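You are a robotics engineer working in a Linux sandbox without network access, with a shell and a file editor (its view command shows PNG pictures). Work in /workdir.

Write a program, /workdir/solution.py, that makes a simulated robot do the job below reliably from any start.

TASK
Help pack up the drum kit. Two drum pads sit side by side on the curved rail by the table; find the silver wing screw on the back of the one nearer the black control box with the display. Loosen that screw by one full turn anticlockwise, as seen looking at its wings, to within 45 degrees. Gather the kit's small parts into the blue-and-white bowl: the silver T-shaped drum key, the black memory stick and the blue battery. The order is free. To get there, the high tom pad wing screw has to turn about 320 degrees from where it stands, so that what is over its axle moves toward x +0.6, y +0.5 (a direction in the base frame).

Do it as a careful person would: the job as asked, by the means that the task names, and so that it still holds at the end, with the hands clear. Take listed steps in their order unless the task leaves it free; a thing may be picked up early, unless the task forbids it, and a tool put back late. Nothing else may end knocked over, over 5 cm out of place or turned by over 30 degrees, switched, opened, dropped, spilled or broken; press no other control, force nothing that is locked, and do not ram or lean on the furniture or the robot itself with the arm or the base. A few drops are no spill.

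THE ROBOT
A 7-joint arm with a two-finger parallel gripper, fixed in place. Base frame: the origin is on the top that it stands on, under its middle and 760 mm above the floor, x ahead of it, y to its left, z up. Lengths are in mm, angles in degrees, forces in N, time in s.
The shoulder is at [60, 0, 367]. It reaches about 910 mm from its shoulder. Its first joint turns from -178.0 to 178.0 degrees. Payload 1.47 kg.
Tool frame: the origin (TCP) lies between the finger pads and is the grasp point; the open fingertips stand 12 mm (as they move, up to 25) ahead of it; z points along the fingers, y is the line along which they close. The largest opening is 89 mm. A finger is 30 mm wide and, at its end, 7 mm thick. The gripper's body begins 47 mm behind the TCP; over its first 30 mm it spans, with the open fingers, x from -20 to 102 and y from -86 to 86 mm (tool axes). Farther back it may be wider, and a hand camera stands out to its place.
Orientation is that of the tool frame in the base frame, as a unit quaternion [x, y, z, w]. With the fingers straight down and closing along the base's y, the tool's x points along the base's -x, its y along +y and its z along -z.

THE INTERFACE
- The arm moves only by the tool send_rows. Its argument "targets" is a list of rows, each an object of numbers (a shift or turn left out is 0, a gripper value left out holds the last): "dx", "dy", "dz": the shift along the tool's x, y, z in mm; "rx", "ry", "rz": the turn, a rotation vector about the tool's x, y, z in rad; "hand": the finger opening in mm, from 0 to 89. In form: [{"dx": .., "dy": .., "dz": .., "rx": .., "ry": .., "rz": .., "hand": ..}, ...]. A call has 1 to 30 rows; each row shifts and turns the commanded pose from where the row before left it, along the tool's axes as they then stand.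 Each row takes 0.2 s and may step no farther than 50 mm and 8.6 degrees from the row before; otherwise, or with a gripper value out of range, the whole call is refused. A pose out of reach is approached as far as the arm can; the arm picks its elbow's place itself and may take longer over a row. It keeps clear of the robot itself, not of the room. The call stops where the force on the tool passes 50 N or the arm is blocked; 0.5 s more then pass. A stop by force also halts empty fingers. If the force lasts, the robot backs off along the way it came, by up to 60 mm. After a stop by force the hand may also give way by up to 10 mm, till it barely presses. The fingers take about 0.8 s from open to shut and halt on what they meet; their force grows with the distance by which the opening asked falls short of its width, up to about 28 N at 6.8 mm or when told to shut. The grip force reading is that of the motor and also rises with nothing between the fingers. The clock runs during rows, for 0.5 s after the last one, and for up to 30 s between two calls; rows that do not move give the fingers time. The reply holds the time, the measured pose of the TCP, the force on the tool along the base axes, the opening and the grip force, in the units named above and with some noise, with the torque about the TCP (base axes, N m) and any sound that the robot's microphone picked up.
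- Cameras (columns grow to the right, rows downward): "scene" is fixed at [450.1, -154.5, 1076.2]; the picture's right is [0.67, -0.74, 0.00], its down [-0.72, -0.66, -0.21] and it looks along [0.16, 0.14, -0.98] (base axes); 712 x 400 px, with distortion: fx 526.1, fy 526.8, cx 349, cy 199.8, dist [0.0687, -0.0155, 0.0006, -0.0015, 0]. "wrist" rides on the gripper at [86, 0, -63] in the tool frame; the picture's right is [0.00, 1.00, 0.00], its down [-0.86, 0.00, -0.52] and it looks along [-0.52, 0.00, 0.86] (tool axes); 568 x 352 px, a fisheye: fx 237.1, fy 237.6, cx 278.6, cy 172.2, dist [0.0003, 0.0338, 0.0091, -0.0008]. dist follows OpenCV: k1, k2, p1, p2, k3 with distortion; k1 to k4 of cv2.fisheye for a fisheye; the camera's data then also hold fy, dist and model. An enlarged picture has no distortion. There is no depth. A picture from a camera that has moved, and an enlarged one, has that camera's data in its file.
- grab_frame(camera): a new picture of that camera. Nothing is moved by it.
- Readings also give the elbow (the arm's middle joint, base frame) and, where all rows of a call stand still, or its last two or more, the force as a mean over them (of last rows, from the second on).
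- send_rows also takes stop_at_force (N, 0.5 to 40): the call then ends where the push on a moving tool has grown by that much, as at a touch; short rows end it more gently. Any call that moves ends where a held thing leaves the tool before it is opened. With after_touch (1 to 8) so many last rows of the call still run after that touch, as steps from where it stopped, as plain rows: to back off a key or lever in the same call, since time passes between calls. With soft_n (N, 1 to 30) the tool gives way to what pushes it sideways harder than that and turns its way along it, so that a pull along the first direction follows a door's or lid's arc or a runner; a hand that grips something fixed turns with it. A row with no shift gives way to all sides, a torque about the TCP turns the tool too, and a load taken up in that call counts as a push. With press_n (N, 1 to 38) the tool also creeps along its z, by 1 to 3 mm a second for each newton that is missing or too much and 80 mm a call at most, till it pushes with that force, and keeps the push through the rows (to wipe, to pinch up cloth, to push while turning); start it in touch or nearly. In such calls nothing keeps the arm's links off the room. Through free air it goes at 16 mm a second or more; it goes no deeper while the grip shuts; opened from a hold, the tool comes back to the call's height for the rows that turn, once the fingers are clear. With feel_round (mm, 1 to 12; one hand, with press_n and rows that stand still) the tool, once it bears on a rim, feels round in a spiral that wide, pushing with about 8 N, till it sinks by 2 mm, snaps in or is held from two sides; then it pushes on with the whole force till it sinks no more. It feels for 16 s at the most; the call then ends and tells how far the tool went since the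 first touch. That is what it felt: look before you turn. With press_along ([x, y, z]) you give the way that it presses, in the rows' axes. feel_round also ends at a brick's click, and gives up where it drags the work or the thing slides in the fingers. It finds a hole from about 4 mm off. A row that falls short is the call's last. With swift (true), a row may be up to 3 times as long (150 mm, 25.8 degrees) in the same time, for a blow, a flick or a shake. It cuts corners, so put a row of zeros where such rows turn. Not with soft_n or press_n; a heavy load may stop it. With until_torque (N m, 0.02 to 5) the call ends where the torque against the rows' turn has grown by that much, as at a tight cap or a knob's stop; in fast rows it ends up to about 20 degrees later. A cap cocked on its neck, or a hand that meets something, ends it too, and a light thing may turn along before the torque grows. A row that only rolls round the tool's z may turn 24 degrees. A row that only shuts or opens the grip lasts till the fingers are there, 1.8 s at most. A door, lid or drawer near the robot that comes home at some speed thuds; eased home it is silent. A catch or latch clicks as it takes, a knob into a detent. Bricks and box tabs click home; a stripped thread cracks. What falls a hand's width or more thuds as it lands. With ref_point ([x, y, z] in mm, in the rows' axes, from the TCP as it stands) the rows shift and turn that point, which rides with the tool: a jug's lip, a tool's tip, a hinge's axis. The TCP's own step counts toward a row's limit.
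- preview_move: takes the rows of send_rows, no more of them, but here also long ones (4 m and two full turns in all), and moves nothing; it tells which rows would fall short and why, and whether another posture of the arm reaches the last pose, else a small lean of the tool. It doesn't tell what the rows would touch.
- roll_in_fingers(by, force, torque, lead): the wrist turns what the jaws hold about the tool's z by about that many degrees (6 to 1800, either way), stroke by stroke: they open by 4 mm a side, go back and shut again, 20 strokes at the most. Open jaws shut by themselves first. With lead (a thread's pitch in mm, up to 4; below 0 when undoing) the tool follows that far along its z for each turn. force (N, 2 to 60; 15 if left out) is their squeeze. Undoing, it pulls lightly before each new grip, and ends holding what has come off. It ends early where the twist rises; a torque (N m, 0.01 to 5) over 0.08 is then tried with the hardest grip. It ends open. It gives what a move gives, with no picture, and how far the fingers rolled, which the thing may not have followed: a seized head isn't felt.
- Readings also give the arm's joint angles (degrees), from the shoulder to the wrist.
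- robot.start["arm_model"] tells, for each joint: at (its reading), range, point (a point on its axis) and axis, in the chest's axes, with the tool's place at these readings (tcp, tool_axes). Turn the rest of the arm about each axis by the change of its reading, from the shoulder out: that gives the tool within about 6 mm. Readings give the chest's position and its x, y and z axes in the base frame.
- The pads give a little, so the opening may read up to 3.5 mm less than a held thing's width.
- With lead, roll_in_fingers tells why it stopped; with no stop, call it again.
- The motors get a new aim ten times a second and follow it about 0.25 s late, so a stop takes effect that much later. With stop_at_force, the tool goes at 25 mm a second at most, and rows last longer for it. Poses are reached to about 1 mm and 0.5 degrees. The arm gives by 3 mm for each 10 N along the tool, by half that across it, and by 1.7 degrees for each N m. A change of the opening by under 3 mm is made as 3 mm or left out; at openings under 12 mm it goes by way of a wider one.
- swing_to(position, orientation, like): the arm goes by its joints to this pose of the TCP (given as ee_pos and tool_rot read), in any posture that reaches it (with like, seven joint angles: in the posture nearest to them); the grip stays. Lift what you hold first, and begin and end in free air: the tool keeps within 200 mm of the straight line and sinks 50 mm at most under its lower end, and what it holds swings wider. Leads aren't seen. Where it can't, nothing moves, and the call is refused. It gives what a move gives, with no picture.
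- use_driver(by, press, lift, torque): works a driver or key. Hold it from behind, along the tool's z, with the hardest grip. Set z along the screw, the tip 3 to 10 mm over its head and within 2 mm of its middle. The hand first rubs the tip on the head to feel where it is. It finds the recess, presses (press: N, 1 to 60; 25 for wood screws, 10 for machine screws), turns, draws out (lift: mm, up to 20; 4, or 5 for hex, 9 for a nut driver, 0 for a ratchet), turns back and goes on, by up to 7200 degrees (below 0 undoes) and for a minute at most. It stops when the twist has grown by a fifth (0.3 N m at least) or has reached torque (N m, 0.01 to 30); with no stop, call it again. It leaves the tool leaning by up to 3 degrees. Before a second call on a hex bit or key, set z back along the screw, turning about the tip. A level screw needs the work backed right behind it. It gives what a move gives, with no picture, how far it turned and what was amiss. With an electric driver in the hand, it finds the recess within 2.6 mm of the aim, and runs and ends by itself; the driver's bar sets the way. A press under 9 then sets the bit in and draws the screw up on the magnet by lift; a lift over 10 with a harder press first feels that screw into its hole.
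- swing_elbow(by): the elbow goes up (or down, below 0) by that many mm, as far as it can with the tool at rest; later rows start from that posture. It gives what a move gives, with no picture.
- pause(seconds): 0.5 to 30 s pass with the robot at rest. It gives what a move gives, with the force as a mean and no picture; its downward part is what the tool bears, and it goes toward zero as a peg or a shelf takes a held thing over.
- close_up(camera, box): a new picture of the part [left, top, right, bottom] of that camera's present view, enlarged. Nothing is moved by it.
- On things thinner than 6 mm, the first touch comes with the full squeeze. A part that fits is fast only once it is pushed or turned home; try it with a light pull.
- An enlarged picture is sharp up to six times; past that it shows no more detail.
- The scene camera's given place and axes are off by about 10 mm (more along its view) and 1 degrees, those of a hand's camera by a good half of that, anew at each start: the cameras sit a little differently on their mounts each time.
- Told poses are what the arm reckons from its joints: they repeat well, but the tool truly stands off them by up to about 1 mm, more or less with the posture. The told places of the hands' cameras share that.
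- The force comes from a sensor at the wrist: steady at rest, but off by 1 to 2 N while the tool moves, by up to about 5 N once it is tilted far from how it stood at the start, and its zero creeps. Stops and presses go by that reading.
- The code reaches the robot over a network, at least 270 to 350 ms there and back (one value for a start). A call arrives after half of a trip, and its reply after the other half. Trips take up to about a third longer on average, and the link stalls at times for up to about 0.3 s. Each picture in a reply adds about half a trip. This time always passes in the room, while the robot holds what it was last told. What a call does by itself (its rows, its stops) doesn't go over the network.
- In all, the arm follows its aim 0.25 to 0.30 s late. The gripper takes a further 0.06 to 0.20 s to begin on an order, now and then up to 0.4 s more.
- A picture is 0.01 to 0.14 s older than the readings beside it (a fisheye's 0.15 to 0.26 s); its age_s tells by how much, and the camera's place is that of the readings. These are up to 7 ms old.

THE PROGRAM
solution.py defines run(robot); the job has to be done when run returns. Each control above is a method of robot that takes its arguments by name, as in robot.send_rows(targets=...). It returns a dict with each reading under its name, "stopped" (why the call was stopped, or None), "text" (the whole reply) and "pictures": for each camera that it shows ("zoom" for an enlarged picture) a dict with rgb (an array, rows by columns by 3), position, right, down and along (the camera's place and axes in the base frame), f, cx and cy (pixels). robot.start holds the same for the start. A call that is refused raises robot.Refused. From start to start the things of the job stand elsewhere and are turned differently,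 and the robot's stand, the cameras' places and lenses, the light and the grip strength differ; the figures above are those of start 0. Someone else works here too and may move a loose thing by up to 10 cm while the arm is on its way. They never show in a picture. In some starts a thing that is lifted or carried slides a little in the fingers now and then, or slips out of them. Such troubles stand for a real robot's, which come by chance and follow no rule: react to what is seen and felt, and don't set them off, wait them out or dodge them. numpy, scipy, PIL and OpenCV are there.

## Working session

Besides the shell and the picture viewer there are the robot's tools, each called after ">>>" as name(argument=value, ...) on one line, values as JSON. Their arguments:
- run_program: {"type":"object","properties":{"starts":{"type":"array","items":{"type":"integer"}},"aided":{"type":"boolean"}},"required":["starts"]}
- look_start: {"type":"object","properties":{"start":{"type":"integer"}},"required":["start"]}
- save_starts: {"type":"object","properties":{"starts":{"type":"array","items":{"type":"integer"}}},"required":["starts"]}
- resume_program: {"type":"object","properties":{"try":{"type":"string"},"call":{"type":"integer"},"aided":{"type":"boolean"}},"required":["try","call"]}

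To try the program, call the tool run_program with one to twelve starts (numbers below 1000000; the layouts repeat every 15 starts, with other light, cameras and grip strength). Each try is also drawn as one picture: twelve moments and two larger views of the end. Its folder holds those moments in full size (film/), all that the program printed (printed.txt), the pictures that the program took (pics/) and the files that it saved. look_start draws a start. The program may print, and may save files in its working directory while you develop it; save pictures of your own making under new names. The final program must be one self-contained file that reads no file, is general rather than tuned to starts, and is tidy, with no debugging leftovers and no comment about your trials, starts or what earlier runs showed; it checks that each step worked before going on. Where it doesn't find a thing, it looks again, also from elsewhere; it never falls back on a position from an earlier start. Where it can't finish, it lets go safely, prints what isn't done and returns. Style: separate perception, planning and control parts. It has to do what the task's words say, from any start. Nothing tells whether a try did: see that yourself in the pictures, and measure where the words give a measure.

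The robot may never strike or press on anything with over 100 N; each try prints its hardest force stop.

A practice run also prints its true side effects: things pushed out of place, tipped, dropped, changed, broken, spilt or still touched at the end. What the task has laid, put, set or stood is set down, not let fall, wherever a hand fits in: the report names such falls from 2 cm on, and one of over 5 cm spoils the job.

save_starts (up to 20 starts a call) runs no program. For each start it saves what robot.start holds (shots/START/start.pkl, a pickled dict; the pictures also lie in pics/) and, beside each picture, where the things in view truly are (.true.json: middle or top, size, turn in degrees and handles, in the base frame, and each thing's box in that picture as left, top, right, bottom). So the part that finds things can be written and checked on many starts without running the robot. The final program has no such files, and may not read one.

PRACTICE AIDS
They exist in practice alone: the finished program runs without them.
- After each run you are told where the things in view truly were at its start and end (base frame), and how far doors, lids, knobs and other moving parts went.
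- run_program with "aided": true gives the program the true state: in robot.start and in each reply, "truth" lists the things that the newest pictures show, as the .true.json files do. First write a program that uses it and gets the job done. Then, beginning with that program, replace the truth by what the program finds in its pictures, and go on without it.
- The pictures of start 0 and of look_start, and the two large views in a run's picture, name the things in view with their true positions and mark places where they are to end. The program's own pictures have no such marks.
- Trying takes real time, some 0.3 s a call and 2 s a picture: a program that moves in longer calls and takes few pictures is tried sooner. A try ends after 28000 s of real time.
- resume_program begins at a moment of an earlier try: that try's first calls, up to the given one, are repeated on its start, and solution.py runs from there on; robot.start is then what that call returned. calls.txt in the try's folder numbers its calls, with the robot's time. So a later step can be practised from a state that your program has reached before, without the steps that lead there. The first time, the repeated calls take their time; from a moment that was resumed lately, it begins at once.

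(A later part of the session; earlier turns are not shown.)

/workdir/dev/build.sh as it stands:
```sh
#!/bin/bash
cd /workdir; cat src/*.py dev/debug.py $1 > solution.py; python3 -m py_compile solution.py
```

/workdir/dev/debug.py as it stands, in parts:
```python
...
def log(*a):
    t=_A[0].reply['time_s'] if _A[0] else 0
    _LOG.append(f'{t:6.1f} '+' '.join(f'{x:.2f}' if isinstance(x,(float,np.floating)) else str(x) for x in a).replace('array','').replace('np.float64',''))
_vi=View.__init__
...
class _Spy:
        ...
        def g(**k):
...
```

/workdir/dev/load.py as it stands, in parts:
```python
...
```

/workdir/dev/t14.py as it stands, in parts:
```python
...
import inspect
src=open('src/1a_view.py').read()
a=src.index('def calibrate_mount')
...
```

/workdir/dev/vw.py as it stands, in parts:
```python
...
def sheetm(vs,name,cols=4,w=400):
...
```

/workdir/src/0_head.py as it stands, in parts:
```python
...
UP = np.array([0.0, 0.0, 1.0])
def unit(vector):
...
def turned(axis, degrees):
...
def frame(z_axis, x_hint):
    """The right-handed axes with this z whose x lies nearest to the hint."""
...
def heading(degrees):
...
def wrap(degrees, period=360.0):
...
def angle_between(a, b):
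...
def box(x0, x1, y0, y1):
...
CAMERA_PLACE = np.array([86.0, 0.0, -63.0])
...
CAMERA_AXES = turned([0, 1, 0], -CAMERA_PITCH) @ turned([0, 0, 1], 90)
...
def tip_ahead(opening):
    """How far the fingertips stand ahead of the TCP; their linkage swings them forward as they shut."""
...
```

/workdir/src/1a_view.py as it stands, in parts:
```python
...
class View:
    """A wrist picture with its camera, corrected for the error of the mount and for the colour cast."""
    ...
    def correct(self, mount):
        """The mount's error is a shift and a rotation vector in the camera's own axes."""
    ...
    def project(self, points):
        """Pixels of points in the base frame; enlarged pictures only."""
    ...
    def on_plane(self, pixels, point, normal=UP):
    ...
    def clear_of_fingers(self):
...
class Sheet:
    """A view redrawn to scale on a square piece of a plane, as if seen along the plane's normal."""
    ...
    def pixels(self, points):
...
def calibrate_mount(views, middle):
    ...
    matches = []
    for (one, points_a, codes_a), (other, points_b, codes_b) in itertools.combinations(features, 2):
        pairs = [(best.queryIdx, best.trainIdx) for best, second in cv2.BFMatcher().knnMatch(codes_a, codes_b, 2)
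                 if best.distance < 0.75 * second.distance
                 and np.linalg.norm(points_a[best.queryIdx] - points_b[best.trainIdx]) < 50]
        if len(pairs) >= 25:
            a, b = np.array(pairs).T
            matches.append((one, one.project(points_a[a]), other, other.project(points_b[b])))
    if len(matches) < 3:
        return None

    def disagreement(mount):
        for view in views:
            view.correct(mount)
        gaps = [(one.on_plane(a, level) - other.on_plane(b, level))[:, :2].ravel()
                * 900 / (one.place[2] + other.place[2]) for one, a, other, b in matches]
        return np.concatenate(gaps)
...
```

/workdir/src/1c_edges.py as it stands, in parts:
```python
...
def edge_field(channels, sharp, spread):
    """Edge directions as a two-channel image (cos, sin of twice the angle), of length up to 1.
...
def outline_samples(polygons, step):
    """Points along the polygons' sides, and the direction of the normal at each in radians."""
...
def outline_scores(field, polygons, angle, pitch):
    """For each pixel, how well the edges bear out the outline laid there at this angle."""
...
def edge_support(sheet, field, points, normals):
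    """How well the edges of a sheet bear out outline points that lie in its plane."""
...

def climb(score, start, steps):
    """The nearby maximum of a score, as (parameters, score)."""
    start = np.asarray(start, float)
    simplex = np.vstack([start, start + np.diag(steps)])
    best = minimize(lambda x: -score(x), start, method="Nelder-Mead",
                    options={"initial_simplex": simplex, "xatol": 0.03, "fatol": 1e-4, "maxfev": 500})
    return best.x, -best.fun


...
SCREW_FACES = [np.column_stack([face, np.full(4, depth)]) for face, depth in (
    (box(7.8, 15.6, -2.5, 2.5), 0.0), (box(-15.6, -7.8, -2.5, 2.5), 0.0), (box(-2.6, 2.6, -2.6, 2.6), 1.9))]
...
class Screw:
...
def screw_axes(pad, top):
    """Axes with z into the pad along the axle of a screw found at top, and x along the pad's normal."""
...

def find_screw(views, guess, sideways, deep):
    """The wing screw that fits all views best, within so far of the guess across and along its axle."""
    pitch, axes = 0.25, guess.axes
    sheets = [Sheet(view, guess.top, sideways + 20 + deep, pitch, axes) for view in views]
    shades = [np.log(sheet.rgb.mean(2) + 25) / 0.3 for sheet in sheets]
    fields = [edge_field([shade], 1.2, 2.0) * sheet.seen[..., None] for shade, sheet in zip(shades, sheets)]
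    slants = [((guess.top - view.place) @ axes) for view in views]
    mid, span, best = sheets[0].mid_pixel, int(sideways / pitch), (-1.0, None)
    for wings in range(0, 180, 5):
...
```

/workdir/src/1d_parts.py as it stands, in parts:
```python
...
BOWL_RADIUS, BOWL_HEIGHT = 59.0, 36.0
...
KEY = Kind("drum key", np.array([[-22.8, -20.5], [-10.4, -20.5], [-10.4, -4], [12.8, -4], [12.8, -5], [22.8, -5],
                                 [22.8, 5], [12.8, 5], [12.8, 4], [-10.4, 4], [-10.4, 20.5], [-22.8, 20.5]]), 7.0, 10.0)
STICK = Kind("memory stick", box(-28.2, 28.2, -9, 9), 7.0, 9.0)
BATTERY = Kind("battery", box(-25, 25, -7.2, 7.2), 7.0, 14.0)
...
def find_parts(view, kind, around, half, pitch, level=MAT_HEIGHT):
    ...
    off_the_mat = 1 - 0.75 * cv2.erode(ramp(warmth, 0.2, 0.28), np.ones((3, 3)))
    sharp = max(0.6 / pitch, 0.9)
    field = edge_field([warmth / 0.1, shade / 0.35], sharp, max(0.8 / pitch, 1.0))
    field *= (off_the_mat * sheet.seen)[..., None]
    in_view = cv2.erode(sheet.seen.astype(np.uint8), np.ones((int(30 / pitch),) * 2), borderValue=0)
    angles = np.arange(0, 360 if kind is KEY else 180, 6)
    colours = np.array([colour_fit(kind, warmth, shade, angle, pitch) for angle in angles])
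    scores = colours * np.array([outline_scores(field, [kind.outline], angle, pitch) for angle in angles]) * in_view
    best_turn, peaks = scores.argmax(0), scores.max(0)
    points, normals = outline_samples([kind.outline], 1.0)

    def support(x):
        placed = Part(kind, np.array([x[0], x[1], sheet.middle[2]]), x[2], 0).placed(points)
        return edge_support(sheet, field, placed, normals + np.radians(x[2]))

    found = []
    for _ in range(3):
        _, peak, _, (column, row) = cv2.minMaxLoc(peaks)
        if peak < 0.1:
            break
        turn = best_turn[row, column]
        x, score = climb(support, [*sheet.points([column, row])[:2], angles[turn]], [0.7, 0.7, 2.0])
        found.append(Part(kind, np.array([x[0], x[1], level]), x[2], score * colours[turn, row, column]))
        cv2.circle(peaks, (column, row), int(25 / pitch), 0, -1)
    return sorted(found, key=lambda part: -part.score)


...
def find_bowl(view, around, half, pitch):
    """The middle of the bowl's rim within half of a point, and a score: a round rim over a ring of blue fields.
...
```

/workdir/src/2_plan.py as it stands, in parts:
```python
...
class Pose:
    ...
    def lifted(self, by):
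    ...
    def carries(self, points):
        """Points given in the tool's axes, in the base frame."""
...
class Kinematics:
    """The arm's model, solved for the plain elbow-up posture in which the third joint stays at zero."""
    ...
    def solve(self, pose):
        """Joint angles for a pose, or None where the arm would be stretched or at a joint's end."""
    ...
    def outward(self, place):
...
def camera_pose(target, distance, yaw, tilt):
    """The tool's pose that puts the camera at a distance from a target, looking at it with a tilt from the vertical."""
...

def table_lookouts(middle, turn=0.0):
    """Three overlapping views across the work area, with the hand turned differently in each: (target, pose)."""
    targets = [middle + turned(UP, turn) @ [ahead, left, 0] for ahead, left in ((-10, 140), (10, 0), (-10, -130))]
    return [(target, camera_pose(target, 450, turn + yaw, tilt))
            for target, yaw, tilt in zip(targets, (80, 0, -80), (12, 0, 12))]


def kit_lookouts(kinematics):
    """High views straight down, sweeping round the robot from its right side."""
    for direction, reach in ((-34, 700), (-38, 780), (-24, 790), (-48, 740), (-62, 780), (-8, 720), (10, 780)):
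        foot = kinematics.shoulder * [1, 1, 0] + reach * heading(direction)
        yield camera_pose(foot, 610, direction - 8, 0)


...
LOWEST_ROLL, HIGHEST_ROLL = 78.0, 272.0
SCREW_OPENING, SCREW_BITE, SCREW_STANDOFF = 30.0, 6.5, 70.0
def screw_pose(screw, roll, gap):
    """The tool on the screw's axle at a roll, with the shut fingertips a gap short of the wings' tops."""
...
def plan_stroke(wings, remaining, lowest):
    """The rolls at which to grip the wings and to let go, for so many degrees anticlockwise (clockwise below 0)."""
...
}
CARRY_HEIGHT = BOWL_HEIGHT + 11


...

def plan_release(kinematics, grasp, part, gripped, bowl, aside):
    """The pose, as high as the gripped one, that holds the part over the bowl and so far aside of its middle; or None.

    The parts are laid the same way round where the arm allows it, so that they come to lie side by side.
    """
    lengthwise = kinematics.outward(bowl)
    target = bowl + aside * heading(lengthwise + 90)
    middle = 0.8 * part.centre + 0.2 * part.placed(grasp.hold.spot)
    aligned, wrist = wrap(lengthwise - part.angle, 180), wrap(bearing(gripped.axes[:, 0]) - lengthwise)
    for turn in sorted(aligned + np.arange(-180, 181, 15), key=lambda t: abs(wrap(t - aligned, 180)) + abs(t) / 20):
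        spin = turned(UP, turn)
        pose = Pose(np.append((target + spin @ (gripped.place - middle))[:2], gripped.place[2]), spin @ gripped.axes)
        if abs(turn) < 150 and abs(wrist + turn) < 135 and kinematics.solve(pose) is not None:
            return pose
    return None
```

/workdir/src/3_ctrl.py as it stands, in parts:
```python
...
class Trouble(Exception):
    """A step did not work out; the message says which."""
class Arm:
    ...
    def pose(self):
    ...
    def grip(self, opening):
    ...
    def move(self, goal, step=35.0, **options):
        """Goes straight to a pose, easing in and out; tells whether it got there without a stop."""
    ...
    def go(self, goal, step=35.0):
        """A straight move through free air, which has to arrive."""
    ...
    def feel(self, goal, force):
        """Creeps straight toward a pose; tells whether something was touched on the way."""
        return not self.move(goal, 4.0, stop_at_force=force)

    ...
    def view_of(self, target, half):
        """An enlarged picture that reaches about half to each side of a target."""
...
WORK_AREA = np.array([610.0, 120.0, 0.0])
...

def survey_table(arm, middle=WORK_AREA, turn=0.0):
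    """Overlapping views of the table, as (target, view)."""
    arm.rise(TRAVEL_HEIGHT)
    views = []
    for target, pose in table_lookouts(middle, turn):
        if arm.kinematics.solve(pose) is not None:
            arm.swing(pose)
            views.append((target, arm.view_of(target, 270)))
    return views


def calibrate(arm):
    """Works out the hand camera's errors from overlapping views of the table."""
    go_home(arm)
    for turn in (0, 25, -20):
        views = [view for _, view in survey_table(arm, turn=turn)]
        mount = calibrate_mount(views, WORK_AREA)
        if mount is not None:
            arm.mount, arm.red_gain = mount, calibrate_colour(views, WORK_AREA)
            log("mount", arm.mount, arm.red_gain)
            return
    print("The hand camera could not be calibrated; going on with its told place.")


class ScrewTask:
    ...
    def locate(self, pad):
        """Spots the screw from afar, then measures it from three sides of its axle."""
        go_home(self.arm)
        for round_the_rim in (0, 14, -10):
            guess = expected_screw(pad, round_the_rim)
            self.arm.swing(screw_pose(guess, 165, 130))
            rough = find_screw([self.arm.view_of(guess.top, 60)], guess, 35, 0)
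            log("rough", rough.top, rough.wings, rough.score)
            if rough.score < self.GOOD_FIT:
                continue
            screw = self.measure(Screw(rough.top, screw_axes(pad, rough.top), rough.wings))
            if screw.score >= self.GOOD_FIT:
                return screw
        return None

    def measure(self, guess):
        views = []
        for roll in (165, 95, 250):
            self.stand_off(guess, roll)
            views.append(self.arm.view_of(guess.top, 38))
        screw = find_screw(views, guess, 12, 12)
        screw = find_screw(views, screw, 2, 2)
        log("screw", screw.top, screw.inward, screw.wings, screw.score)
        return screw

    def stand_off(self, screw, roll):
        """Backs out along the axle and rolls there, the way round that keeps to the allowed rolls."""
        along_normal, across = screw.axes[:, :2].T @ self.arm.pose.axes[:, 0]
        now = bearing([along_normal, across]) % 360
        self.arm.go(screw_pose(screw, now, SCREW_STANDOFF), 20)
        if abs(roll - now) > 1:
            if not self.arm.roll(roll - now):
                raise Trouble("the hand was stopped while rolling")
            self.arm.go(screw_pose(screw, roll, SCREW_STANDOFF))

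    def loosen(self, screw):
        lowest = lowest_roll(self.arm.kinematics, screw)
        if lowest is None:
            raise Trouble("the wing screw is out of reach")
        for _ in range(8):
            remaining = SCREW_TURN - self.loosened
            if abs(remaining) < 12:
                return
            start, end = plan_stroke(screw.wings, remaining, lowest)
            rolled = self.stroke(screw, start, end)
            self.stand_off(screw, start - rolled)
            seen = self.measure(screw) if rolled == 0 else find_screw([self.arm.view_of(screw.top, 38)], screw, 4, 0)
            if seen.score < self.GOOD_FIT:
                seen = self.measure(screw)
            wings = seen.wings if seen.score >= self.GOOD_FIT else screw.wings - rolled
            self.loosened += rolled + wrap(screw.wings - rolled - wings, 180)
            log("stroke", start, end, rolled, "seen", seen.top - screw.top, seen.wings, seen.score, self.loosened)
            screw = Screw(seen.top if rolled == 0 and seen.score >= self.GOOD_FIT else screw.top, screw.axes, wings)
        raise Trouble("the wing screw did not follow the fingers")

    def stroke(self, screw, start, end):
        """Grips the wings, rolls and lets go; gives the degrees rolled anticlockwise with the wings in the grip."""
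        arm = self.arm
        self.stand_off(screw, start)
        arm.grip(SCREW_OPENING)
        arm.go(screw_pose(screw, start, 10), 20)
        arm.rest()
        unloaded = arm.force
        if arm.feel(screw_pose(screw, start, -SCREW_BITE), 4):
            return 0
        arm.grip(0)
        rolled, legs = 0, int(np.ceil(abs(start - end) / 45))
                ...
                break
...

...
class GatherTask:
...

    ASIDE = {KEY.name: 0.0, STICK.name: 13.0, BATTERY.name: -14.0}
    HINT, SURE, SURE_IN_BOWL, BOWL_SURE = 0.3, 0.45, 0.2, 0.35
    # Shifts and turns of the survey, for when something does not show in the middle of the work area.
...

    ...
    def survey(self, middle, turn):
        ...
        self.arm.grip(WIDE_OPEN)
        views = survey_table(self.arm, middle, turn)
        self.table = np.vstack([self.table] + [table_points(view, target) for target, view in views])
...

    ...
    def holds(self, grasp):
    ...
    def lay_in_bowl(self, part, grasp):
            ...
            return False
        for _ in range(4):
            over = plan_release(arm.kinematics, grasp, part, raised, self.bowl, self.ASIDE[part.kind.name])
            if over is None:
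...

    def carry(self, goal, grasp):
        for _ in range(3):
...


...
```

```bash
cd /workdir && cat > dev/t17.py <<'EOF'
from vw import *
st=pickle.load(open('shots/0/start.pkl','rb')); K=Kinematics(st)
def mk(pose,half_ratio=0.6):
    A=pose.axes@CAMERA_AXES
    return View(dict(rgb=np.zeros((568,568,3)),f=284/half_ratio,cx=284,cy=284,position=pose.carries(CAMERA_PLACE),right=A[:,0],along=A[:,2]),np.zeros(6))
G=np.array([[x,y,3.] for x in range(380,780,15) for y in range(-100,480,15) if y<160 or y>300])
def study(name,spec):
    poses=[camera_pose(WORK_AREA+[a,l,0],d,yaw,tilt) for a,l,d,yaw,tilt in spec]
    ok=[K.solve(p) is not None for p in poses]
    vs=[mk(p) for p in poses]; px=[v.project(G) for v in vs]; masks=[v.clear_of_fingers() for v in vs]
    vis=[np.array([(0<=u<567 and 0<=w<567 and m[int(w),int(u)]>0) for u,w in p]) for p,m in zip(px,masks)]
    pairs=[(i,j,vis[i]&vis[j]) for i,j in itertools.combinations(range(len(vs)),2) if (vis[i]&vis[j]).sum()>20]
    def res(ms):
        for v,m in zip(vs,ms): v.correct(m)
        return np.concatenate([(vs[i].on_plane(px[i][k],G[0])-vs[j].on_plane(px[j][k],G[0]))[:,:2].ravel()*900/(vs[i].place[2]+vs[j].place[2]) for i,j,k in pairs])
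    n=len(vs); Jv=np.stack([res((np.eye(6*n)[q]*0.01).reshape(n,6))/0.01 for q in range(6*n)],1)
    J=Jv.reshape(-1,n,6).sum(1); S=np.linalg.pinv(J)@Jv
    sig=np.tile([0.4,0.4,0.4,0.04,0.04,0.04],n)
    out=lambda c: np.linalg.norm((c@S)*sig)
    k=np.radians(1)
    print(f'{name:12s}',all(ok),'x170 %.2f y170 %.2f x250 %.2f y250 %.2f z %.2f roll %.2f'%(out(np.array([1,0,0,0,170*k,0])),out(np.array([0,1,0,-170*k,0,0])),out(np.array([1,0,0,0,250*k,0])),out(np.array([0,1,0,-250*k,0,0])),out(np.eye(6)[2]),out(np.eye(6)[5])), 'minz',round(min(p.place[2] for p in poses)))
cur=[(-10,140,450,80,12),(10,0,450,0,0),(-10,-130,450,-80,12)]
study('current',cur)
study('flip',[(-10,140,450,-80,12),(10,0,450,0,0),(-10,-130,450,80,12)])
study('cur+2',cur+[(0,-130,400,60,0),(0,100,400,-60,0)])
study('cur+2b',cur+[(0,-110,300,70,0),(0,-40,300,-70,0)])
study('cur+1',cur+[(0,-130,400,80,0)])
study('cur+2c',cur+[(-60,-110,420,85,0),(-60,100,420,-85,0)])
study('cur+2d',cur+[(-60,-130,330,85,0),(-60,20,330,-85,0)])
EOF
python3 dev/t17.py
```

```text
current      True x170 1.35 y170 1.17 x250 1.25 y250 1.10 z 3.60 roll 0.46 minz 352
flip         True x170 0.59 y170 0.63 x250 0.57 y250 0.60 z 2.29 roll 0.29 minz 352
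cur+2        True x170 0.45 y170 0.67 x250 0.36 y250 0.51 z 0.94 roll 0.12 minz 302
cur+2b       True x170 0.64 y170 0.50 x250 0.45 y250 0.37 z 1.00 roll 0.20 minz 202
cur+1        True x170 0.52 y170 0.70 x250 0.43 y250 0.55 z 1.20 roll 0.15 minz 302
cur+2c       True x170 0.27 y170 0.67 x250 0.25 y250 0.51 z 0.98 roll 0.12 minz 322
cur+2d       True x170 0.51 y170 0.39 x250 0.38 y250 0.31 z 0.78 roll 0.14 minz 232
```

```bash
cd /workdir && sed -i '/^study(/d' dev/t17.py && cat >> dev/t17.py <<'EOF'
for a in ((-60,-130,420,85,0),(-60,-130,330,85,0),(-40,-120,450,85,0),(-60,-100,300,85,0)):
  for b in ((-60,20,300,-85,0),(-60,100,330,-85,0),(-60,60,420,-85,0),(0,-60,280,-85,0)):
    study(str(a[:3])+str(b[:3]),cur+[a,b])
EOF
python3 dev/t17.py
```

```text
(-60, -130, 420)(-60, 20, 300) True x170 0.73 y170 0.45 x250 0.54 y250 0.36 z 0.87 roll 0.15 minz 202
(-60, -130, 420)(-60, 100, 330) True x170 0.60 y170 0.41 x250 0.45 y250 0.32 z 0.78 roll 0.13 minz 232
(-60, -130, 420)(-60, 60, 420) True x170 0.30 y170 0.64 x250 0.27 y250 0.49 z 1.00 roll 0.13 minz 322
(-60, -130, 420)(0, -60, 280) True x170 0.73 y170 0.61 x250 0.53 y250 0.46 z 1.09 roll 0.16 minz 182
(-60, -130, 330)(-60, 20, 300) True x170 0.58 y170 0.36 x250 0.42 y250 0.29 z 0.74 roll 0.15 minz 202
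(-60, -130, 330)(-60, 100, 330) True x170 0.37 y170 0.45 x250 0.30 y250 0.35 z 0.71 roll 0.12 minz 232
(-60, -130, 330)(-60, 60, 420) True x170 0.50 y170 0.60 x250 0.39 y250 0.46 z 0.93 roll 0.13 minz 232
(-60, -130, 330)(0, -60, 280) True x170 0.63 y170 0.47 x250 0.45 y250 0.36 z 0.97 roll 0.17 minz 182
(-40, -120, 450)(-60, 20, 300) True x170 0.77 y170 0.51 x250 0.57 y250 0.40 z 0.93 roll 0.15 minz 202
(-40, -120, 450)(-60, 100, 330) True x170 0.69 y170 0.43 x250 0.51 y250 0.34 z 0.83 roll 0.13 minz 232
(-40, -120, 450)(-60, 60, 420) True x170 0.40 y170 0.65 x250 0.33 y250 0.50 z 1.05 roll 0.13 minz 322
(-40, -120, 450)(0, -60, 280) True x170 0.76 y170 0.66 x250 0.56 y250 0.49 z 1.13 roll 0.16 minz 182
(-60, -100, 300)(-60, 20, 300) True x170 0.54 y170 0.39 x250 0.39 y250 0.30 z 0.75 roll 0.17 minz 202
(-60, -100, 300)(-60, 100, 330) True x170 0.45 y170 0.50 x250 0.35 y250 0.38 z 0.77 roll 0.13 minz 202
(-60, -100, 300)(-60, 60, 420) True x170 0.63 y170 0.61 x250 0.46 y250 0.45 z 1.01 roll 0.15 minz 202
(-60, -100, 300)(0, -60, 280) True x170 0.59 y170 0.45 x250 0.41 y250 0.35 z 0.94 roll 0.21 minz 182
```

```bash
cd /workdir && grep -A9 "spot memory" runs/008_start1013/log.txt | cut -c1-170 | head -12; echo; awk '$1>200 && $1<290' runs/008_start1014/log.txt | cut -c1-170; grep -h "set down" runs/008*/log.txt | awk '{printf "%s ", $5} NR%3==0{print ""}'; python3 dev/vw.py 008_start1013 250 295
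```

```text
 254.2 spot memory stick [(([710.5, 180. ]), 88, 0.54)]
 254.2 grasp Hold(spot=(-9, 0), closing=90, width=18, cost=0.0) 34 [710.7  189.02  24.73] [ 0.  0. -1.] [0.03 1.   0.  ]
 260.7 hover [(([0.6, 2.4]), -178, 0.67), (([ 0.6, 16.8]), -179, 0.27), (([  0.6, -21.6]), -179, 0.12)]
 268.9 level -0.23 True [-0.4 -0.4  1.3] [7.0, 68.4, 15.6, 62.4, -18.7, 51.4, -63.8]
 273.2 gripped 17.90 28.10 [0.1 0.1 0.4]
 279.1 over bowl [-1.  1.  0.] 0.54 17.90
 279.1 SOUND heard: pop
 282.8 set down at 14.72 [-0.2  0.1  0.2] 17.90
 282.8 SOUND heard: snap
 296.2 in bowl memory stick [(([523.3, 225. ]), 23, 0.37), (([545.3, 242.8]), 44, 0.13), (([524.7, 225. ]), 23, 0.39), (([544.3, 241.4]), 44, 0.14)]

 210.1 spot drum key [(([643.3,  25.1]), 250, 0.6), (([654.6,  56.4]), 70, 0.24), (([560.1, -21.4]), 236, 0.23)]
 210.1 grasp Hold(spot=(9, 0), closing=90, width=10, cost=0.0) 26 [640.19  16.65  25.  ] [ 0.  0. -1.] [0.34 0.94 0.  ]
 216.9 hover [(([0.9, 0.5]), 0, 0.54), (([12.4, 32.1]), -180, 0.22), (([-21.1,  -4. ]), -78, 0.16)]
 225.1 level 3.20 True [0.  0.1 0.6] [-12.3, 50.0, 15.1, 98.3, -20.4, 34.5, -55.3]
 229.3 gripped 10.40 28.10 [-0.2 -0.1  0.1]
 230.8 STOPPED send_rows stopped in row 6: the held thing left the tool; the commanded pose is 
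 232.5 LOST [567.3 108.1  72.7] 0.00 stopped in row 6: the held thing left the tool; the commanded pose is now the measured one
 240.3 spot drum key [(([603.2,  60.2]), 243, 0.55), (([618.6,  89.8]), 62, 0.26), (([478.5,  27.7]), 57, 0.21)]
 245.5 spot drum key [(([603.,  60.]), 242, 0.61), (([618.7,  89.4]), 62, 0.26), (([559.5, -20.8]), 235, 0.23)]
 245.5 grasp Hold(spot=(9, 0), closing=90, width=10, cost=0.0) 26 [598.78  52.06  25.  ] [ 0.  0. -1.] [0.47 0.88 0.  ]
 252.4 hover [(([0.8, 0.7]), 0, 0.53), (([16.3, 30.8]), -179, 0.24), (([ 10.8, -21. ]), 73, 0.13)]
 260.8 level 3.00 True [ 0.2 -0.2  0.6] [-6.6, 44.5, 12.0, 108.5, -18.3, 28.9, -44.2]
 264.9 gripped 0.00 21.40 [ 0.4 -0.2 -0.2]
 276.1 spot drum key [(([685.3,  62.1]), 194, 0.52), (([717.4,  69.7]), 14, 0.25), (([559.7, -20.8]), 235, 0.23)]
 281.8 spot drum key [(([685.4,  62.3]), 194, 0.59), (([717.8,  70.5]), 15, 0.24), (([799.,  78.]), 77, 0.22)]
 281.8 grasp Hold(spot=(9, 0), closing=90, width=10, cost=0.0) 26 [676.63  60.13  25.  ] [ 0.  0. -1.] [0.97 0.24 0.  ]
 288.1 hover [(([-0.2, -0.3]), 0, 0.62), (([33. ,  7.9]), -180, 0.24), (([ -9.6, -22.6]), 72, 0.14)]
11.04 14.17 13.83 
7.95 14.72 14.80 
10.58 16.00 14.96 
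10.68 16.12 14.79 
9.06 15.27 14.81 
9.50 16.58 13.37 
13.26 15.70 14.51 
10.30 15.13 22.60 
[(254, 'spot', (568, 568)), (261, 'still_there', (568, 568)), (279, 'lay_in_bowl', (568, 568))]
```

View /workdir/v/m.png

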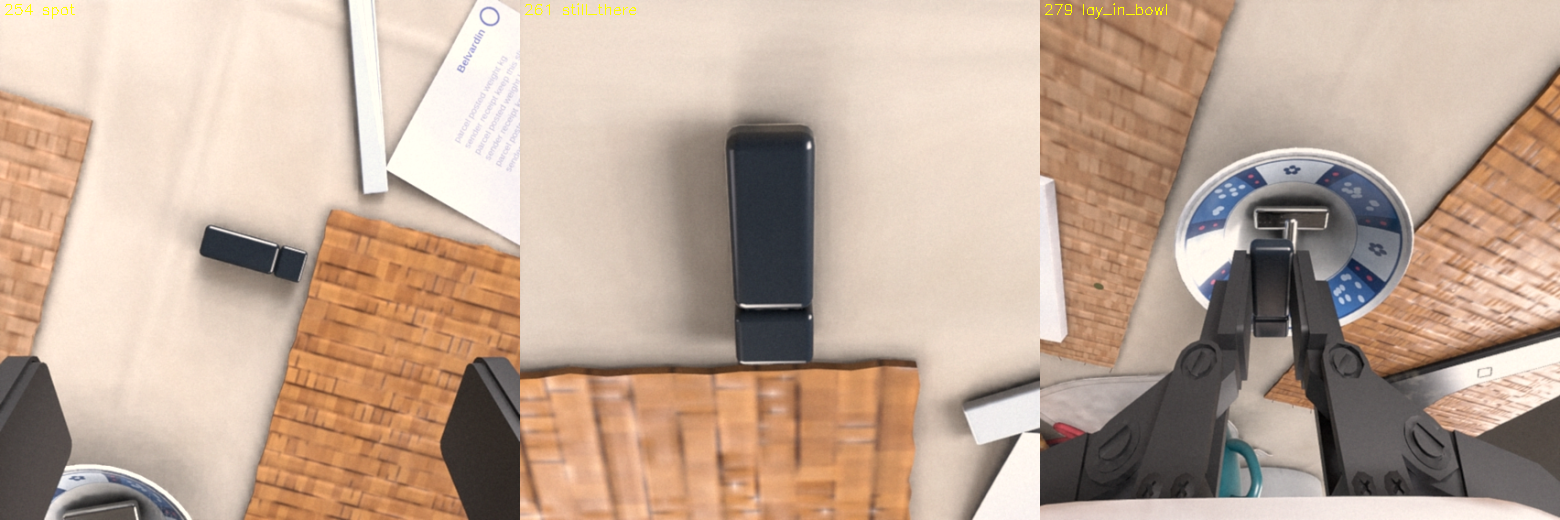

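```bash
cd /workdir && python3 - <<'EOF'
p='src/1c_edges.py'; s=open(p).read()
a=s.index('def find_screw')
s=s[:a]+'''def find_screw(view, guess, sideways):
    """The wing screw as one view shows it, within so far of the guess and taken to lie as deep."""
    pitch, axes = 0.25, guess.axes
    sheet = Sheet(view, guess.top, sideways + 22, pitch, axes)
    field = edge_field([np.log(sheet.rgb.mean(2) + 25) / 0.3], 1.2, 2.0) * sheet.seen[..., None]
    span, angles = int(sideways / pitch), np.arange(0, 180, 5)
    window = slice(sheet.mid_pixel - span, sheet.mid_pixel + span + 1)
    scores = np.array([outline_scores(field, SCREW_FACES, wings, pitch)[window, window] for wings in angles])
    turn, row, column = np.unravel_index(scores.argmax(), scores.shape)
    points, normals = outline_samples(SCREW_FACES, 0.5)

    def support(x):
        """The last parameter scales the outline, which takes up an error in the depth."""
        placed = guess.top + ([x[0], x[1], 0] + (1 + x[3] / 100) * points @ turned(UP, x[2]).T) @ axes.T
        on_sheet = view.on_plane(view.project(placed), guess.top, guess.inward)
        return edge_support(sheet, field, on_sheet, normals + np.radians(x[2])) - 0.0003 * x[3] ** 2

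    x, score = climb(support, [(column - span) * pitch, (row - span) * pitch, angles[turn], 0], [0.4, 0.4, 2.0, 2.0])
    return Screw(guess.top + axes[:, :2] @ x[:2], axes, wrap(x[2], 180), score)


def triangulate_screw(views, guess):
    """The screw from views round its axle; what is left of the camera's sideways error is solved for as well."""
    sightings = [find_screw(view, guess, 18) for view in views]

    def misses(x):
        return np.concatenate([np.cross(x[:3] - view.place - x[3] * view.axes[:, 0], unit(seen.top - view.place))
                               for view, seen in zip(views, sightings)])

    fit = least_squares(misses, [*guess.top, 0.0])
    twists = np.array([wrap(seen.wings - sightings[0].wings, 180) for seen in sightings])
    agree = np.abs(fit.fun).max() < 2.0 and np.ptp(twists) < 10
    log("   tri", fit.x[3], np.abs(fit.fun).max(), [round(seen.score, 2) for seen in sightings], twists)
    return Screw(fit.x[:3], guess.axes, sightings[0].wings + twists.mean(),
                 float(np.mean([seen.score for seen in sightings])) if agree else 0.0)


'''
open(p,'w').write(s)

p='src/2_plan.py'; s=open(p).read()
a=s.index('def table_lookouts'); b=s.index('def kit_lookouts')
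s=s[:a]+'''# Views of the table as (ahead, left, distance, yaw, tilt). The calibration adds two with the hand turned the other way.
SURVEY_VIEWS = [(-10, 140, 450, 80, 12), (10, 0, 450, 0, 0), (-10, -130, 450, -80, 12)]
CALIBRATION_VIEWS = [(-60, -130, 330, 85, 0), *SURVEY_VIEWS, (-60, 100, 330, -85, 0)]


def table_lookouts(views, middle, turn):
    """The target and the tool's pose for each of these views, laid out round a middle and turned about it."""
    for ahead, left, distance, yaw, tilt in views:
        target = middle + turned(UP, turn) @ [ahead, left, 0]
        yield target, camera_pose(target, distance, turn + yaw, tilt)


'''+s[b:]
s=s.replace('''def plan_release(kinematics, grasp, part, gripped, bowl, aside):
    """The pose, as high as the gripped one, that holds the part over the bowl and so far aside of its middle; or None.

    The parts are laid the same way round where the arm allows it, so that they come to lie side by side.
    """
    lengthwise = kinematics.outward(bowl)
    target = bowl + aside * heading(lengthwise + 90)
    middle = 0.8 * part.centre + 0.2 * part.placed(grasp.hold.spot)
''','''def plan_release(kinematics, part, gripped, bowl):
    """The pose, as high as the gripped one, that holds the part over its berth in the bowl; or None.

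    The parts are laid the same way round where the arm allows it, so that they come to lie side by side.
    """
    aside, along = BERTHS[part.kind.name]
    lengthwise = kinematics.outward(bowl)
    target, middle = bowl + aside * heading(lengthwise + 90), part.placed((along, 0))
''')
s=s.replace('''CARRY_HEIGHT = BOWL_HEIGHT + 11
''','''# How far aside of the bowl's middle each part is laid, and which point along it comes there: the stick's body,
# not its cap, is to meet the bowl first.
BERTHS = {KEY.name: (0, 0), STICK.name: (13, 3), BATTERY.name: (-14, 0)}
CARRY_HEIGHT = BOWL_HEIGHT + 11
''')
open(p,'w').write(s)

p='src/1a_view.py'; s=open(p).read()
s=s.replace("if len(matches) < 3:","if len(matches) < max(len(views), 3):")
open(p,'w').write(s)

p='src/3_ctrl.py'; s=open(p).read()
s=s.replace('return not self.move(goal, 4.0, stop_at_force=force)','return not self.move(goal, 2.0, stop_at_force=force)')
s=s.replace('''def survey_table(arm, middle=WORK_AREA, turn=0.0):''','''def survey_table(arm, layout, middle, turn):''')
s=s.replace('''in table_lookouts(middle, turn):''','''in table_lookouts(layout, middle, turn):''')
s=s.replace('''views.append((target, arm.view_of(target, 270)))''','''views.append((target, arm.view_of(target, 0.6 * np.linalg.norm(pose.carries(CAMERA_PLACE) - target))))''')
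s=s.replace('survey_table(arm, turn=turn)]','survey_table(arm, CALIBRATION_VIEWS, WORK_AREA, turn)]')
s=s.replace('for turn in (0, 25, -20):','for turn in (0, 15, -10):')
s=s.replace('survey_table(self.arm, middle, turn)','survey_table(self.arm, SURVEY_VIEWS, middle, turn)')
s=s.replace('''    ASIDE = {KEY.name: 0.0, STICK.name: 13.0, BATTERY.name: -14.0}\n''','')
s=s.replace('rough = find_screw([self.arm.view_of(guess.top, 60)], guess, 35, 0)','rough = find_screw(self.arm.view_of(guess.top, 60), guess, 35)')
s=s.replace('''        """Spots the screw from afar, then measures it from three sides of its axle."""''','''        """Spots the screw from afar, then measures it from close by; None if it is not where a pad carries it."""''')
s=s.replace('''            screw = self.measure(Screw(rough.top, screw_axes(pad, rough.top), rough.wings))
            if screw.score >= self.GOOD_FIT:
                return screw
        return None
''','''            screw = self.measure(Screw(rough.top, screw_axes(pad, rough.top), rough.wings))
            if screw is not None:
                return screw
        return None
''')
a=s.index('    def measure(self, guess):'); b=s.index('    def stand_off')
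s=s[:a]+'''    def measure(self, guess):
        """The screw as seen from three sides of its axle, with its depth found by touch; None if either fails."""
        arm, views = self.arm, []
        for roll in (165, 95, 250):
            self.stand_off(guess, roll)
            views.append(arm.view_of(guess.top, 40))
        screw = triangulate_screw(views, guess)
        log("screw", screw.top, screw.inward, screw.wings, screw.score)
        if screw.score < self.GOOD_FIT or np.linalg.norm(screw.top - guess.top) > 25:
            return None
        roll = plan_stroke(screw.wings, 1, LOWEST_ROLL)[0]
        self.stand_off(screw, roll)
        arm.grip(0)
        arm.go(screw_pose(screw, roll, 14), 20)
        touched = arm.feel(screw_pose(screw, roll, -8), 2.5)
        screw.top += screw.inward * np.dot(arm.pose.carries([0, 0, tip_ahead(0)]) - screw.top, screw.inward)
        log("touched", touched, screw.top, arm.force)
        arm.go(screw_pose(screw, roll, 10), 20)
        return screw if touched else None

'''+s[b:]
a=s.index('            start, end = plan_stroke(screw.wings, remaining, lowest)'); b=s.index('        raise Trouble("the wing screw did not follow')
s=s[:a]+'''            start, end = plan_stroke(screw.wings, remaining, lowest)
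            rolled = self.stroke(screw, start, end)
            self.stand_off(screw, start - rolled)
            seen = find_screw(self.arm.view_of(screw.top, 40), screw, 10)
            if rolled == 0 or seen.score < self.GOOD_FIT:
                seen = self.measure(screw)
                if seen is None:
                    raise Trouble("the wings could not be measured after a stroke")
                screw.top = seen.top
            self.loosened += rolled + wrap(screw.wings - rolled - seen.wings, 180)
            log("stroke", start, end, rolled, "seen", seen.top - screw.top, seen.wings, seen.score, self.loosened)
            screw.wings = seen.wings
'''+s[b:]
s=s.replace('''        self.stand_off(screw, start)
        arm.grip(SCREW_OPENING)
''','''        if angle_between(arm.pose.axes[:, 0], screw_pose(screw, start, 0).axes[:, 0]) > 3:
            self.stand_off(screw, start)
        arm.grip(SCREW_OPENING)
''')
a=s.index('        for _ in range(4):\n            over = plan_release'); b=s.index('    def carry(self')
s=s[:a]+'''        for _ in range(5):
            over = plan_release(arm.kinematics, part, raised, self.bowl)
            if over is None:
                raise Trouble("the bowl is out of reach")
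            if not self.carry(over, grasp):
                return False
            if not self.bowl_stays():
                continue
            arm.feel(over.lifted(2 - CARRY_HEIGHT), 2.5)
            log("set down at", arm.pose.place[2] - at_table, arm.force, arm.opening)
            if not self.holds(grasp):
                return False
            if arm.pose.place[2] - at_table < BOWL_HEIGHT - 5:
                arm.move(arm.pose.lifted(1.0))
                arm.grip(grasp.hold.width + 8)
                arm.go(over.lifted(15), 12)
                return True
            arm.go(over)
        raise Trouble("the way into the bowl was not found")

    def bowl_stays(self):
        """Looks past the fingers; tells whether the bowl is where it was last seen, and notes where it is now."""
        bowl, score = find_bowl(self.arm.view_of(self.bowl, 130), self.bowl, 115, 1.0)
        log("over bowl", bowl - self.bowl, score, self.arm.opening)
        if score < self.BOWL_SURE:
            raise Trouble("the bowl is no longer in sight")
        shift, self.bowl = np.linalg.norm(bowl - self.bowl), bowl
        return shift < 6

'''+s[b:]
open(p,'w').write(s)
EOF
cat > dev/t18.py <<'EOF'
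from vw import *
def log(*a): print(*a,end=' ')
import load; load.log=log
for p in sorted(glob.glob('runs/00[678]*/views.pkl')):
    al=views('/workdir/'+p)
    ms=[v for v in al if v.tag in('locate','measure')][:4]
    L=open(p[:-9]+'log.txt').read().split('rough [')[1].split(']')[0]; top=np.array(L.split(),float)
    ax=unit([0.46,-0.62,-0.63]); g=Screw(top,frame(ax,np.array([0.265,-0.6,0.752])),0)
    r=find_screw(ms[0],g,35)
    s=triangulate_screw(ms[1:],g); print(p[9:19],round(r.score,2),s.top,round(s.wings,1))
EOF
python3 dev/t18.py | sed 's/np.float64//g' | cut -c1-200; dev/build.sh
```

```text
   tri -0.5521252789369813 0.04303055932727773 [(0.33), (0.4), (0.45)] [ 0.   -0.35 -0.06] start0/vie 0.43 [ 768.35 -273.45  164.75] -67.8
   tri 0.24238254180952312 0.15274159810084242 [(0.37), (0.41), (0.45)] [ 0.  -0.4 -0.1] start1006/ 0.4 [ 718.25 -224.31  166.  ] -67.6
   tri -1.16465868451936 0.10279166361583592 [(0.41), (0.4), (0.46)] [ 0.   -0.07 -0.03] start1007/ 0.39 [ 715.74 -222.85  167.19] -67.7
   tri -1.1385266907428462 0.11308332081873118 [(0.36), (0.42), (0.43)] [ 0.   -0.41 -0.05] start1008/ 0.51 [ 766.94 -274.5   166.09] -67.7
   tri 0.4670725393512148 0.1370613978919053 [(0.42), (0.43), (0.5)] [ 0.   -0.04  0.05] start1009/ 0.48 [ 765.95 -225.    166.91] -67.9
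   tri -0.32045209672436353 0.0582085979758169 [(0.36), (0.4), (0.44)] [ 0.   -0.15  0.27] start1010/ 0.24 [ 717.07 -222.45  166.23] -67.7
   tri -0.6606081287551469 0.08831131650383384 [(0.42), (0.42), (0.45)] [ 0.   -0.22  0.01] start1012/ 0.46 [ 717.11 -224.28  166.15] -67.6
   tri -0.16230401344551587 0.16478798588609322 [(0.4), (0.45), (0.48)] [ 0.   -0.14 -0.13] start1011/ 0.49 [ 767.87 -223.32  165.82] -67.9
   tri -1.021302593121904 0.15364549098632452 [(0.37), (0.37), (0.44)] [ 0.   -0.28  0.04] start1013/ 0.37 [ 717.   -275.23  165.74] -67.4
   tri -0.751373963347828 0.09124256170197498 [(0.4), (0.41), (0.46)] [ 0.   -0.06  0.17] start1014/ 0.41 [ 717.28 -224.08  166.02] -67.7
   tri 0.33903169325285776 0.13723799055822283 [(0.4), (0.41), (0.47)] [ 0.   -0.16 -0.03] start1015/ 0.51 [ 766.91 -225.22  165.25] -68.1
   tri -0.9945984943801408 0.16887021621086262 [(0.38), (0.4), (0.46)] [ 0.   -0.13  0.2 ] start1016/ 0.38 [ 717.43 -224.42  166.06] -67.6
   tri -0.22164051183997588 0.185176349157409 [(0.34), (0.4), (0.44)] [ 0.   -0.27 -0.15] start1017/ 0.36 [ 767.17 -225.35  164.85] -67.8
   tri -1.4178815575632062 0.09980969379226678 [(0.32), (0.38), (0.38)] [ 0.   -0.45 -0.07] start1018/ 0.32 [ 767.25 -222.79  166.07] -67.3
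   tri -5.819306972277503 0.14534632701789008 [(0.39), (0.43), (0.46)] [ 0.   -0.39 -0.17] start1019/ 0.45 [ 769.27 -223.01  165.13] -66.4
```

```bash
cd /workdir && cat > dev/t19.py <<'EOF'
from vw import *
out=[]
for r in ('007_start1010','008_start1018','006_start0'):
    al=views(r); p=glob.glob(f'runs/{r}/')[0]
    top=np.array(open(p+'log.txt').read().split('rough [')[1].split(']')[0].split(),float)
    ax=unit([0.46,-0.62,-0.63]); g=Screw(top,frame(ax,np.array([0.265,-0.6,0.752])),0)
    for v in [v for v in al if v.tag=='locate'][:1]+[v for v in al if v.tag=='loosen'][:3]:
        s=find_screw(v,g,35 if v.tag=='locate' else 10); print(r,v.tag,s.top-top,round(s.wings,1),round(s.score,2))
        sh=Sheet(v,top,40,0.2,g.axes); im=sh.rgb.copy()
        for f in SCREW_FACES: cv2.polylines(im,[sh.pixels(s.top+f@turned(UP,s.wings).T@g.axes.T).astype(np.int32)],True,(0,255,0),1)
        out.append(im)
sheetm(out,'m',4,330)
EOF
python3 dev/t19.py
```

```text
007_start1010 locate [-2.14 -7.96  6.27] -88.4 0.24
007_start1010 loosen [ 1.65  2.93 -1.68] 78.5 0.42
007_start1010 loosen [ 1.4   2.75 -1.69] 78.0 0.42
007_start1010 loosen [ 1.63  1.34 -0.13] -46.6 0.32
008_start1018 locate [ 0.08  0.1  -0.04] -67.7 0.32
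008_start1018 loosen [-0.76  1.52 -2.05] 78.6 0.44
008_start1018 loosen [-0.59  1.62 -2.03] 78.7 0.43
008_start1018 loosen [ 0.55  0.6  -0.19] -44.6 0.29
006_start0 locate [ 0.06  0.08 -0.03] -67.8 0.43
006_start0 loosen [0.3  0.18 0.04] 77.9 0.4
006_start0 loosen [0.34 0.21 0.04] 81.2 0.4
006_start0 loosen [0.64 0.21 0.26] -44.5 0.32
```

View /workdir/v/m.png

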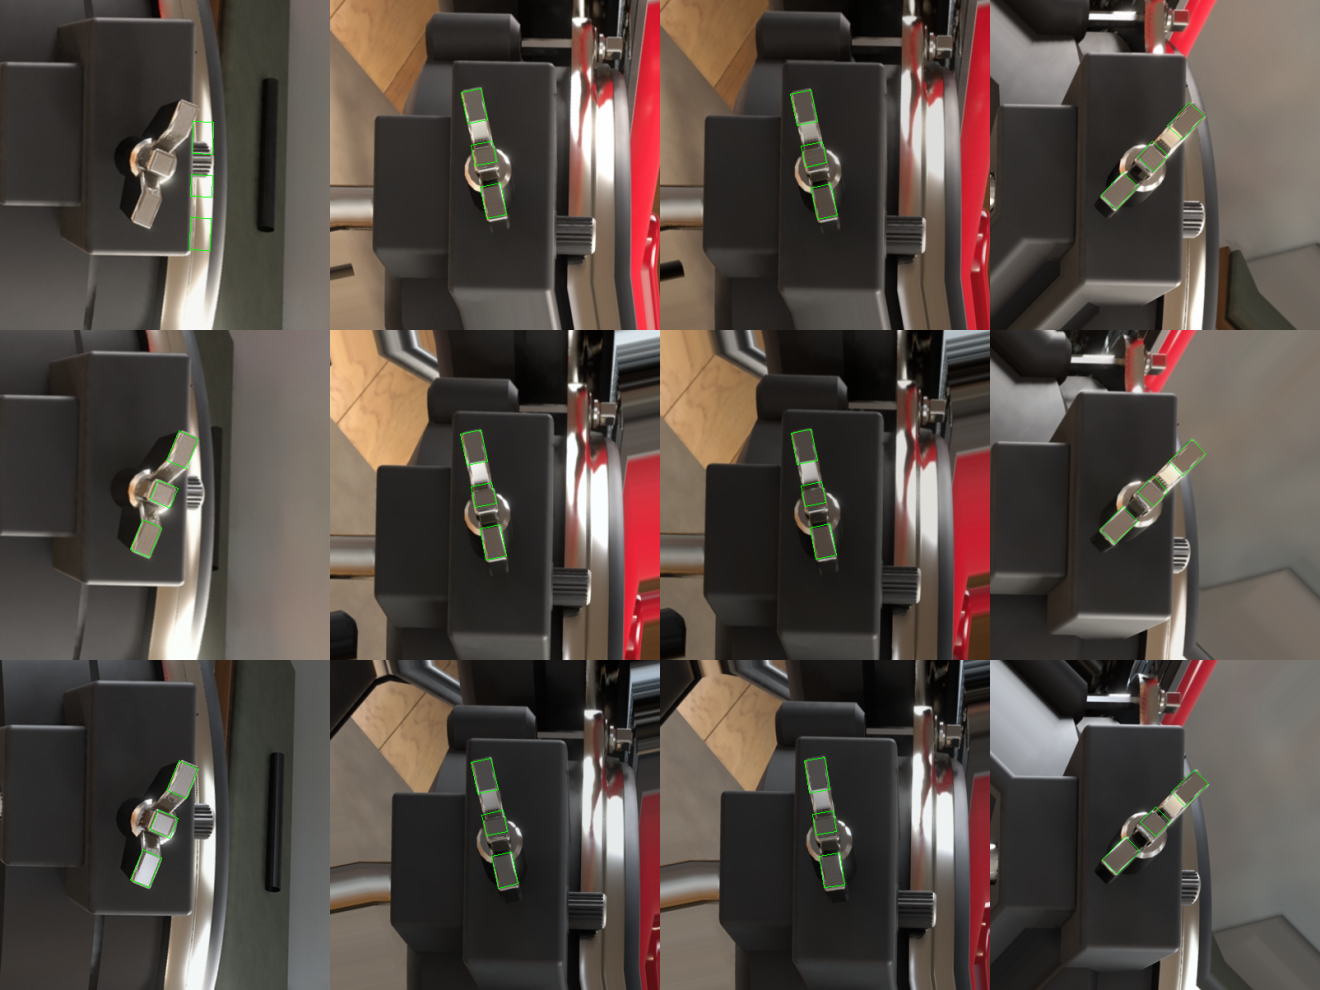

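```bash
cd /workdir && python3 - <<'EOF'
p='src/1c_edges.py'; s=open(p).read()
a=s.index('def find_screw'); b=s.index('def triangulate_screw')
s=s[:a]+'''def find_screw(view, guess, sideways):
    """The wing screw as one view shows it, within so far of the guess and taken to lie as deep."""
    pitch, axes = 0.25, guess.axes
    sheet = Sheet(view, guess.top, sideways + 22, pitch, axes)
    field = edge_field([np.log(sheet.rgb.mean(2) + 25) / 0.3], 1.2, 2.0) * sheet.seen[..., None]
    span, angles = int(sideways / pitch), np.arange(0, 180, 3)
    window = slice(sheet.mid_pixel - span, sheet.mid_pixel + span + 1)
    scores = np.array([outline_scores(field, SCREW_FACES, wings, pitch)[window, window] for wings in angles])
    points, normals = outline_samples(SCREW_FACES, 0.5)
    lengthwise = np.abs(np.sin(normals)) > 0.5

    def support(x):
        """The last parameter scales the outline, which takes up an error in the depth.

        The faces' ends count as much as their sides, which any bright strip would bear out.
        """
        placed = guess.top + ([x[0], x[1], 0] + (1 + x[3] / 100) * points @ turned(UP, x[2]).T) @ axes.T
        on_sheet = view.on_plane(view.project(placed), guess.top, guess.inward)
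        return np.mean([edge_support(sheet, field, on_sheet[part], normals[part] + np.radians(x[2]))
                        for part in (lengthwise, ~lengthwise)]) - 0.0003 * x[3] ** 2

    fits = [climb(support, [(column - span) * pitch, (row - span) * pitch, angles[turn], 0], [0.4, 0.4, 2.0, 2.0])
            for turn, row, column in peaks(scores, 6, 4 / pitch)]
    x, score = max(fits, key=lambda fit: fit[1])
    return Screw(guess.top + axes[:, :2] @ x[:2], axes, wrap(x[2], 180), score)


'''+s[b:]
s=s.replace('''def climb(''','''def peaks(scores, count, apart):
    """The best places, so many pixels apart, in scores given for each angle, as (angle's index, row, column)."""
    best = scores.max(0)
    for _ in range(count):
        column, row = cv2.minMaxLoc(best)[3]
        yield scores[:, row, column].argmax(), row, column
        cv2.circle(best, (column, row), int(apart), -1, -1)


def climb(''')
open(p,'w').write(s)
p='src/1d_parts.py'; s=open(p).read()
s=s.replace("    best_turn, peaks = scores.argmax(0), scores.max(0)\n","")
s=s.replace('''    for _ in range(3):
        _, peak, _, (column, row) = cv2.minMaxLoc(peaks)
        if peak < 0.1:
            break
        turn = best_turn[row, column]
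        x, score''','''    for turn, row, column in peaks(scores, 4, 25 / pitch):
        if scores[turn, row, column] < 0.1:
            break
        x, score''')
s=s.replace("        cv2.circle(peaks, (column, row), int(25 / pitch), 0, -1)\n","")
open(p,'w').write(s)
p='src/3_ctrl.py'; s=open(p).read()
s=s.replace("screw_pose(guess, 165, 130)","screw_pose(guess, 245, 130)").replace("for roll in (165, 95, 250):","for roll in (245, 170, 100):")
open(p,'w').write(s)
EOF
cat > dev/t20.py <<'EOF'
from vw import *
import load
for p in sorted(glob.glob('runs/00[678]*/views.pkl')):
    al=views('/workdir/'+p)
    top=np.array(open(p[:-9]+'log.txt').read().split('rough [')[1].split(']')[0].split(),float)
    ax=unit([0.46,-0.62,-0.63]); g=Screw(top,frame(ax,np.array([0.265,-0.6,0.752])),0)
    row=[]
    for v in [v for v in al if v.tag in('locate','measure')][:4]+[v for v in al if v.tag=='loosen'][::2]:
        s=find_screw(v,g,30 if v.tag=='locate' else 18)
        sh=v.rgb.copy(); q=v.project(s.top+box(-19,19,-7,7)@turned(UP,s.wings)[:,:2].T@g.axes.T).astype(np.int32)
        m=cv2.fillConvexPoly(np.zeros(sh.shape[:2],np.uint8),q,1); v.rgb=cv2.inpaint(sh,m,3,cv2.INPAINT_TELEA)
        f=find_screw(v,g,30 if v.tag=='locate' else 18)
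        row.append(f'{s.score:.2f}/{f.score:.2f}({s.wings:.0f})')
    print(p[9:19],' '.join(row))
EOF
time python3 dev/t20.py; dev/build.sh
```

```text
start0/vie 0.41/0.23(-68) 0.30/0.16(-68) 0.39/0.19(-68) 0.42/0.20(-68) 0.38/0.20(78) 0.32/0.16(-44)
start1006/ 0.36/0.18(-68) 0.34/0.17(-67) 0.39/0.24(-68) 0.42/0.20(-68) 0.39/0.17(78) 0.31/0.15(-45)
start1007/ 0.36/0.23(-68) 0.38/0.18(-68) 0.37/0.20(-68) 0.43/0.20(-68) 0.39/0.14(79) 0.36/0.17(-45)
start1008/ 0.48/0.23(-68) 0.32/0.16(-68) 0.40/0.20(-68) 0.41/0.23(-68) 0.39/0.20(78) 0.33/0.17(-46)
start1009/ 0.45/0.22(-68) 0.39/0.18(-68) 0.41/0.25(-68) 0.47/0.19(-68) 0.42/0.20(78) 0.38/0.20(-46)
start1010/ 0.30/0.22(-68) 0.33/0.18(-68) 0.37/0.20(-68) 0.42/0.22(-67) 0.40/0.19(78) 0.31/0.20(-47)
start1012/ 0.43/0.19(-68) 0.39/0.17(-67) 0.40/0.22(-68) 0.42/0.18(-68) 0.41/0.19(78) 0.36/0.17(-45)
start1011/ 0.46/0.22(-68) 0.37/0.16(-68) 0.42/0.20(-68) 0.45/0.19(-68) 0.43/0.19(78) 0.36/0.17(-45)
start1013/ 0.34/0.21(-67) 0.33/0.19(-67) 0.34/0.23(-68) 0.42/0.22(-67) 0.40/0.18(78) 0.28/0.18(-45)
start1014/ 0.38/0.22(-68) 0.36/0.18(-68) 0.38/0.22(-68) 0.43/0.19(-68) 0.41/0.18(79) 0.34/0.20(-45)
start1015/ 0.48/0.25(-68) 0.37/0.19(-68) 0.38/0.22(-68) 0.44/0.25(-68) 0.38/0.18(78) 0.34/0.17(-46)
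start1016/ 0.35/0.20(-68) 0.35/0.18(-68) 0.38/0.22(-68) 0.43/0.18(-67) 0.41/0.18(78) 0.31/0.18(-45)
start1017/ 0.34/0.24(-68) 0.31/0.18(-68) 0.38/0.19(-68) 0.42/0.23(-68) 0.39/0.19(78) 0.28/0.15(-46)
start1018/ 0.29/0.16(-68) 0.30/0.18(-67) 0.36/0.18(-68) 0.36/0.19(-67) 0.42/0.18(79) 0.28/0.13(-45)
start1019/ 0.42/0.23(-66) 0.35/0.20(-66) 0.40/0.23(-67) 0.43/0.18(-66)
real	2m1.045s
user	2m0.694s
sys	0m0.477s
```

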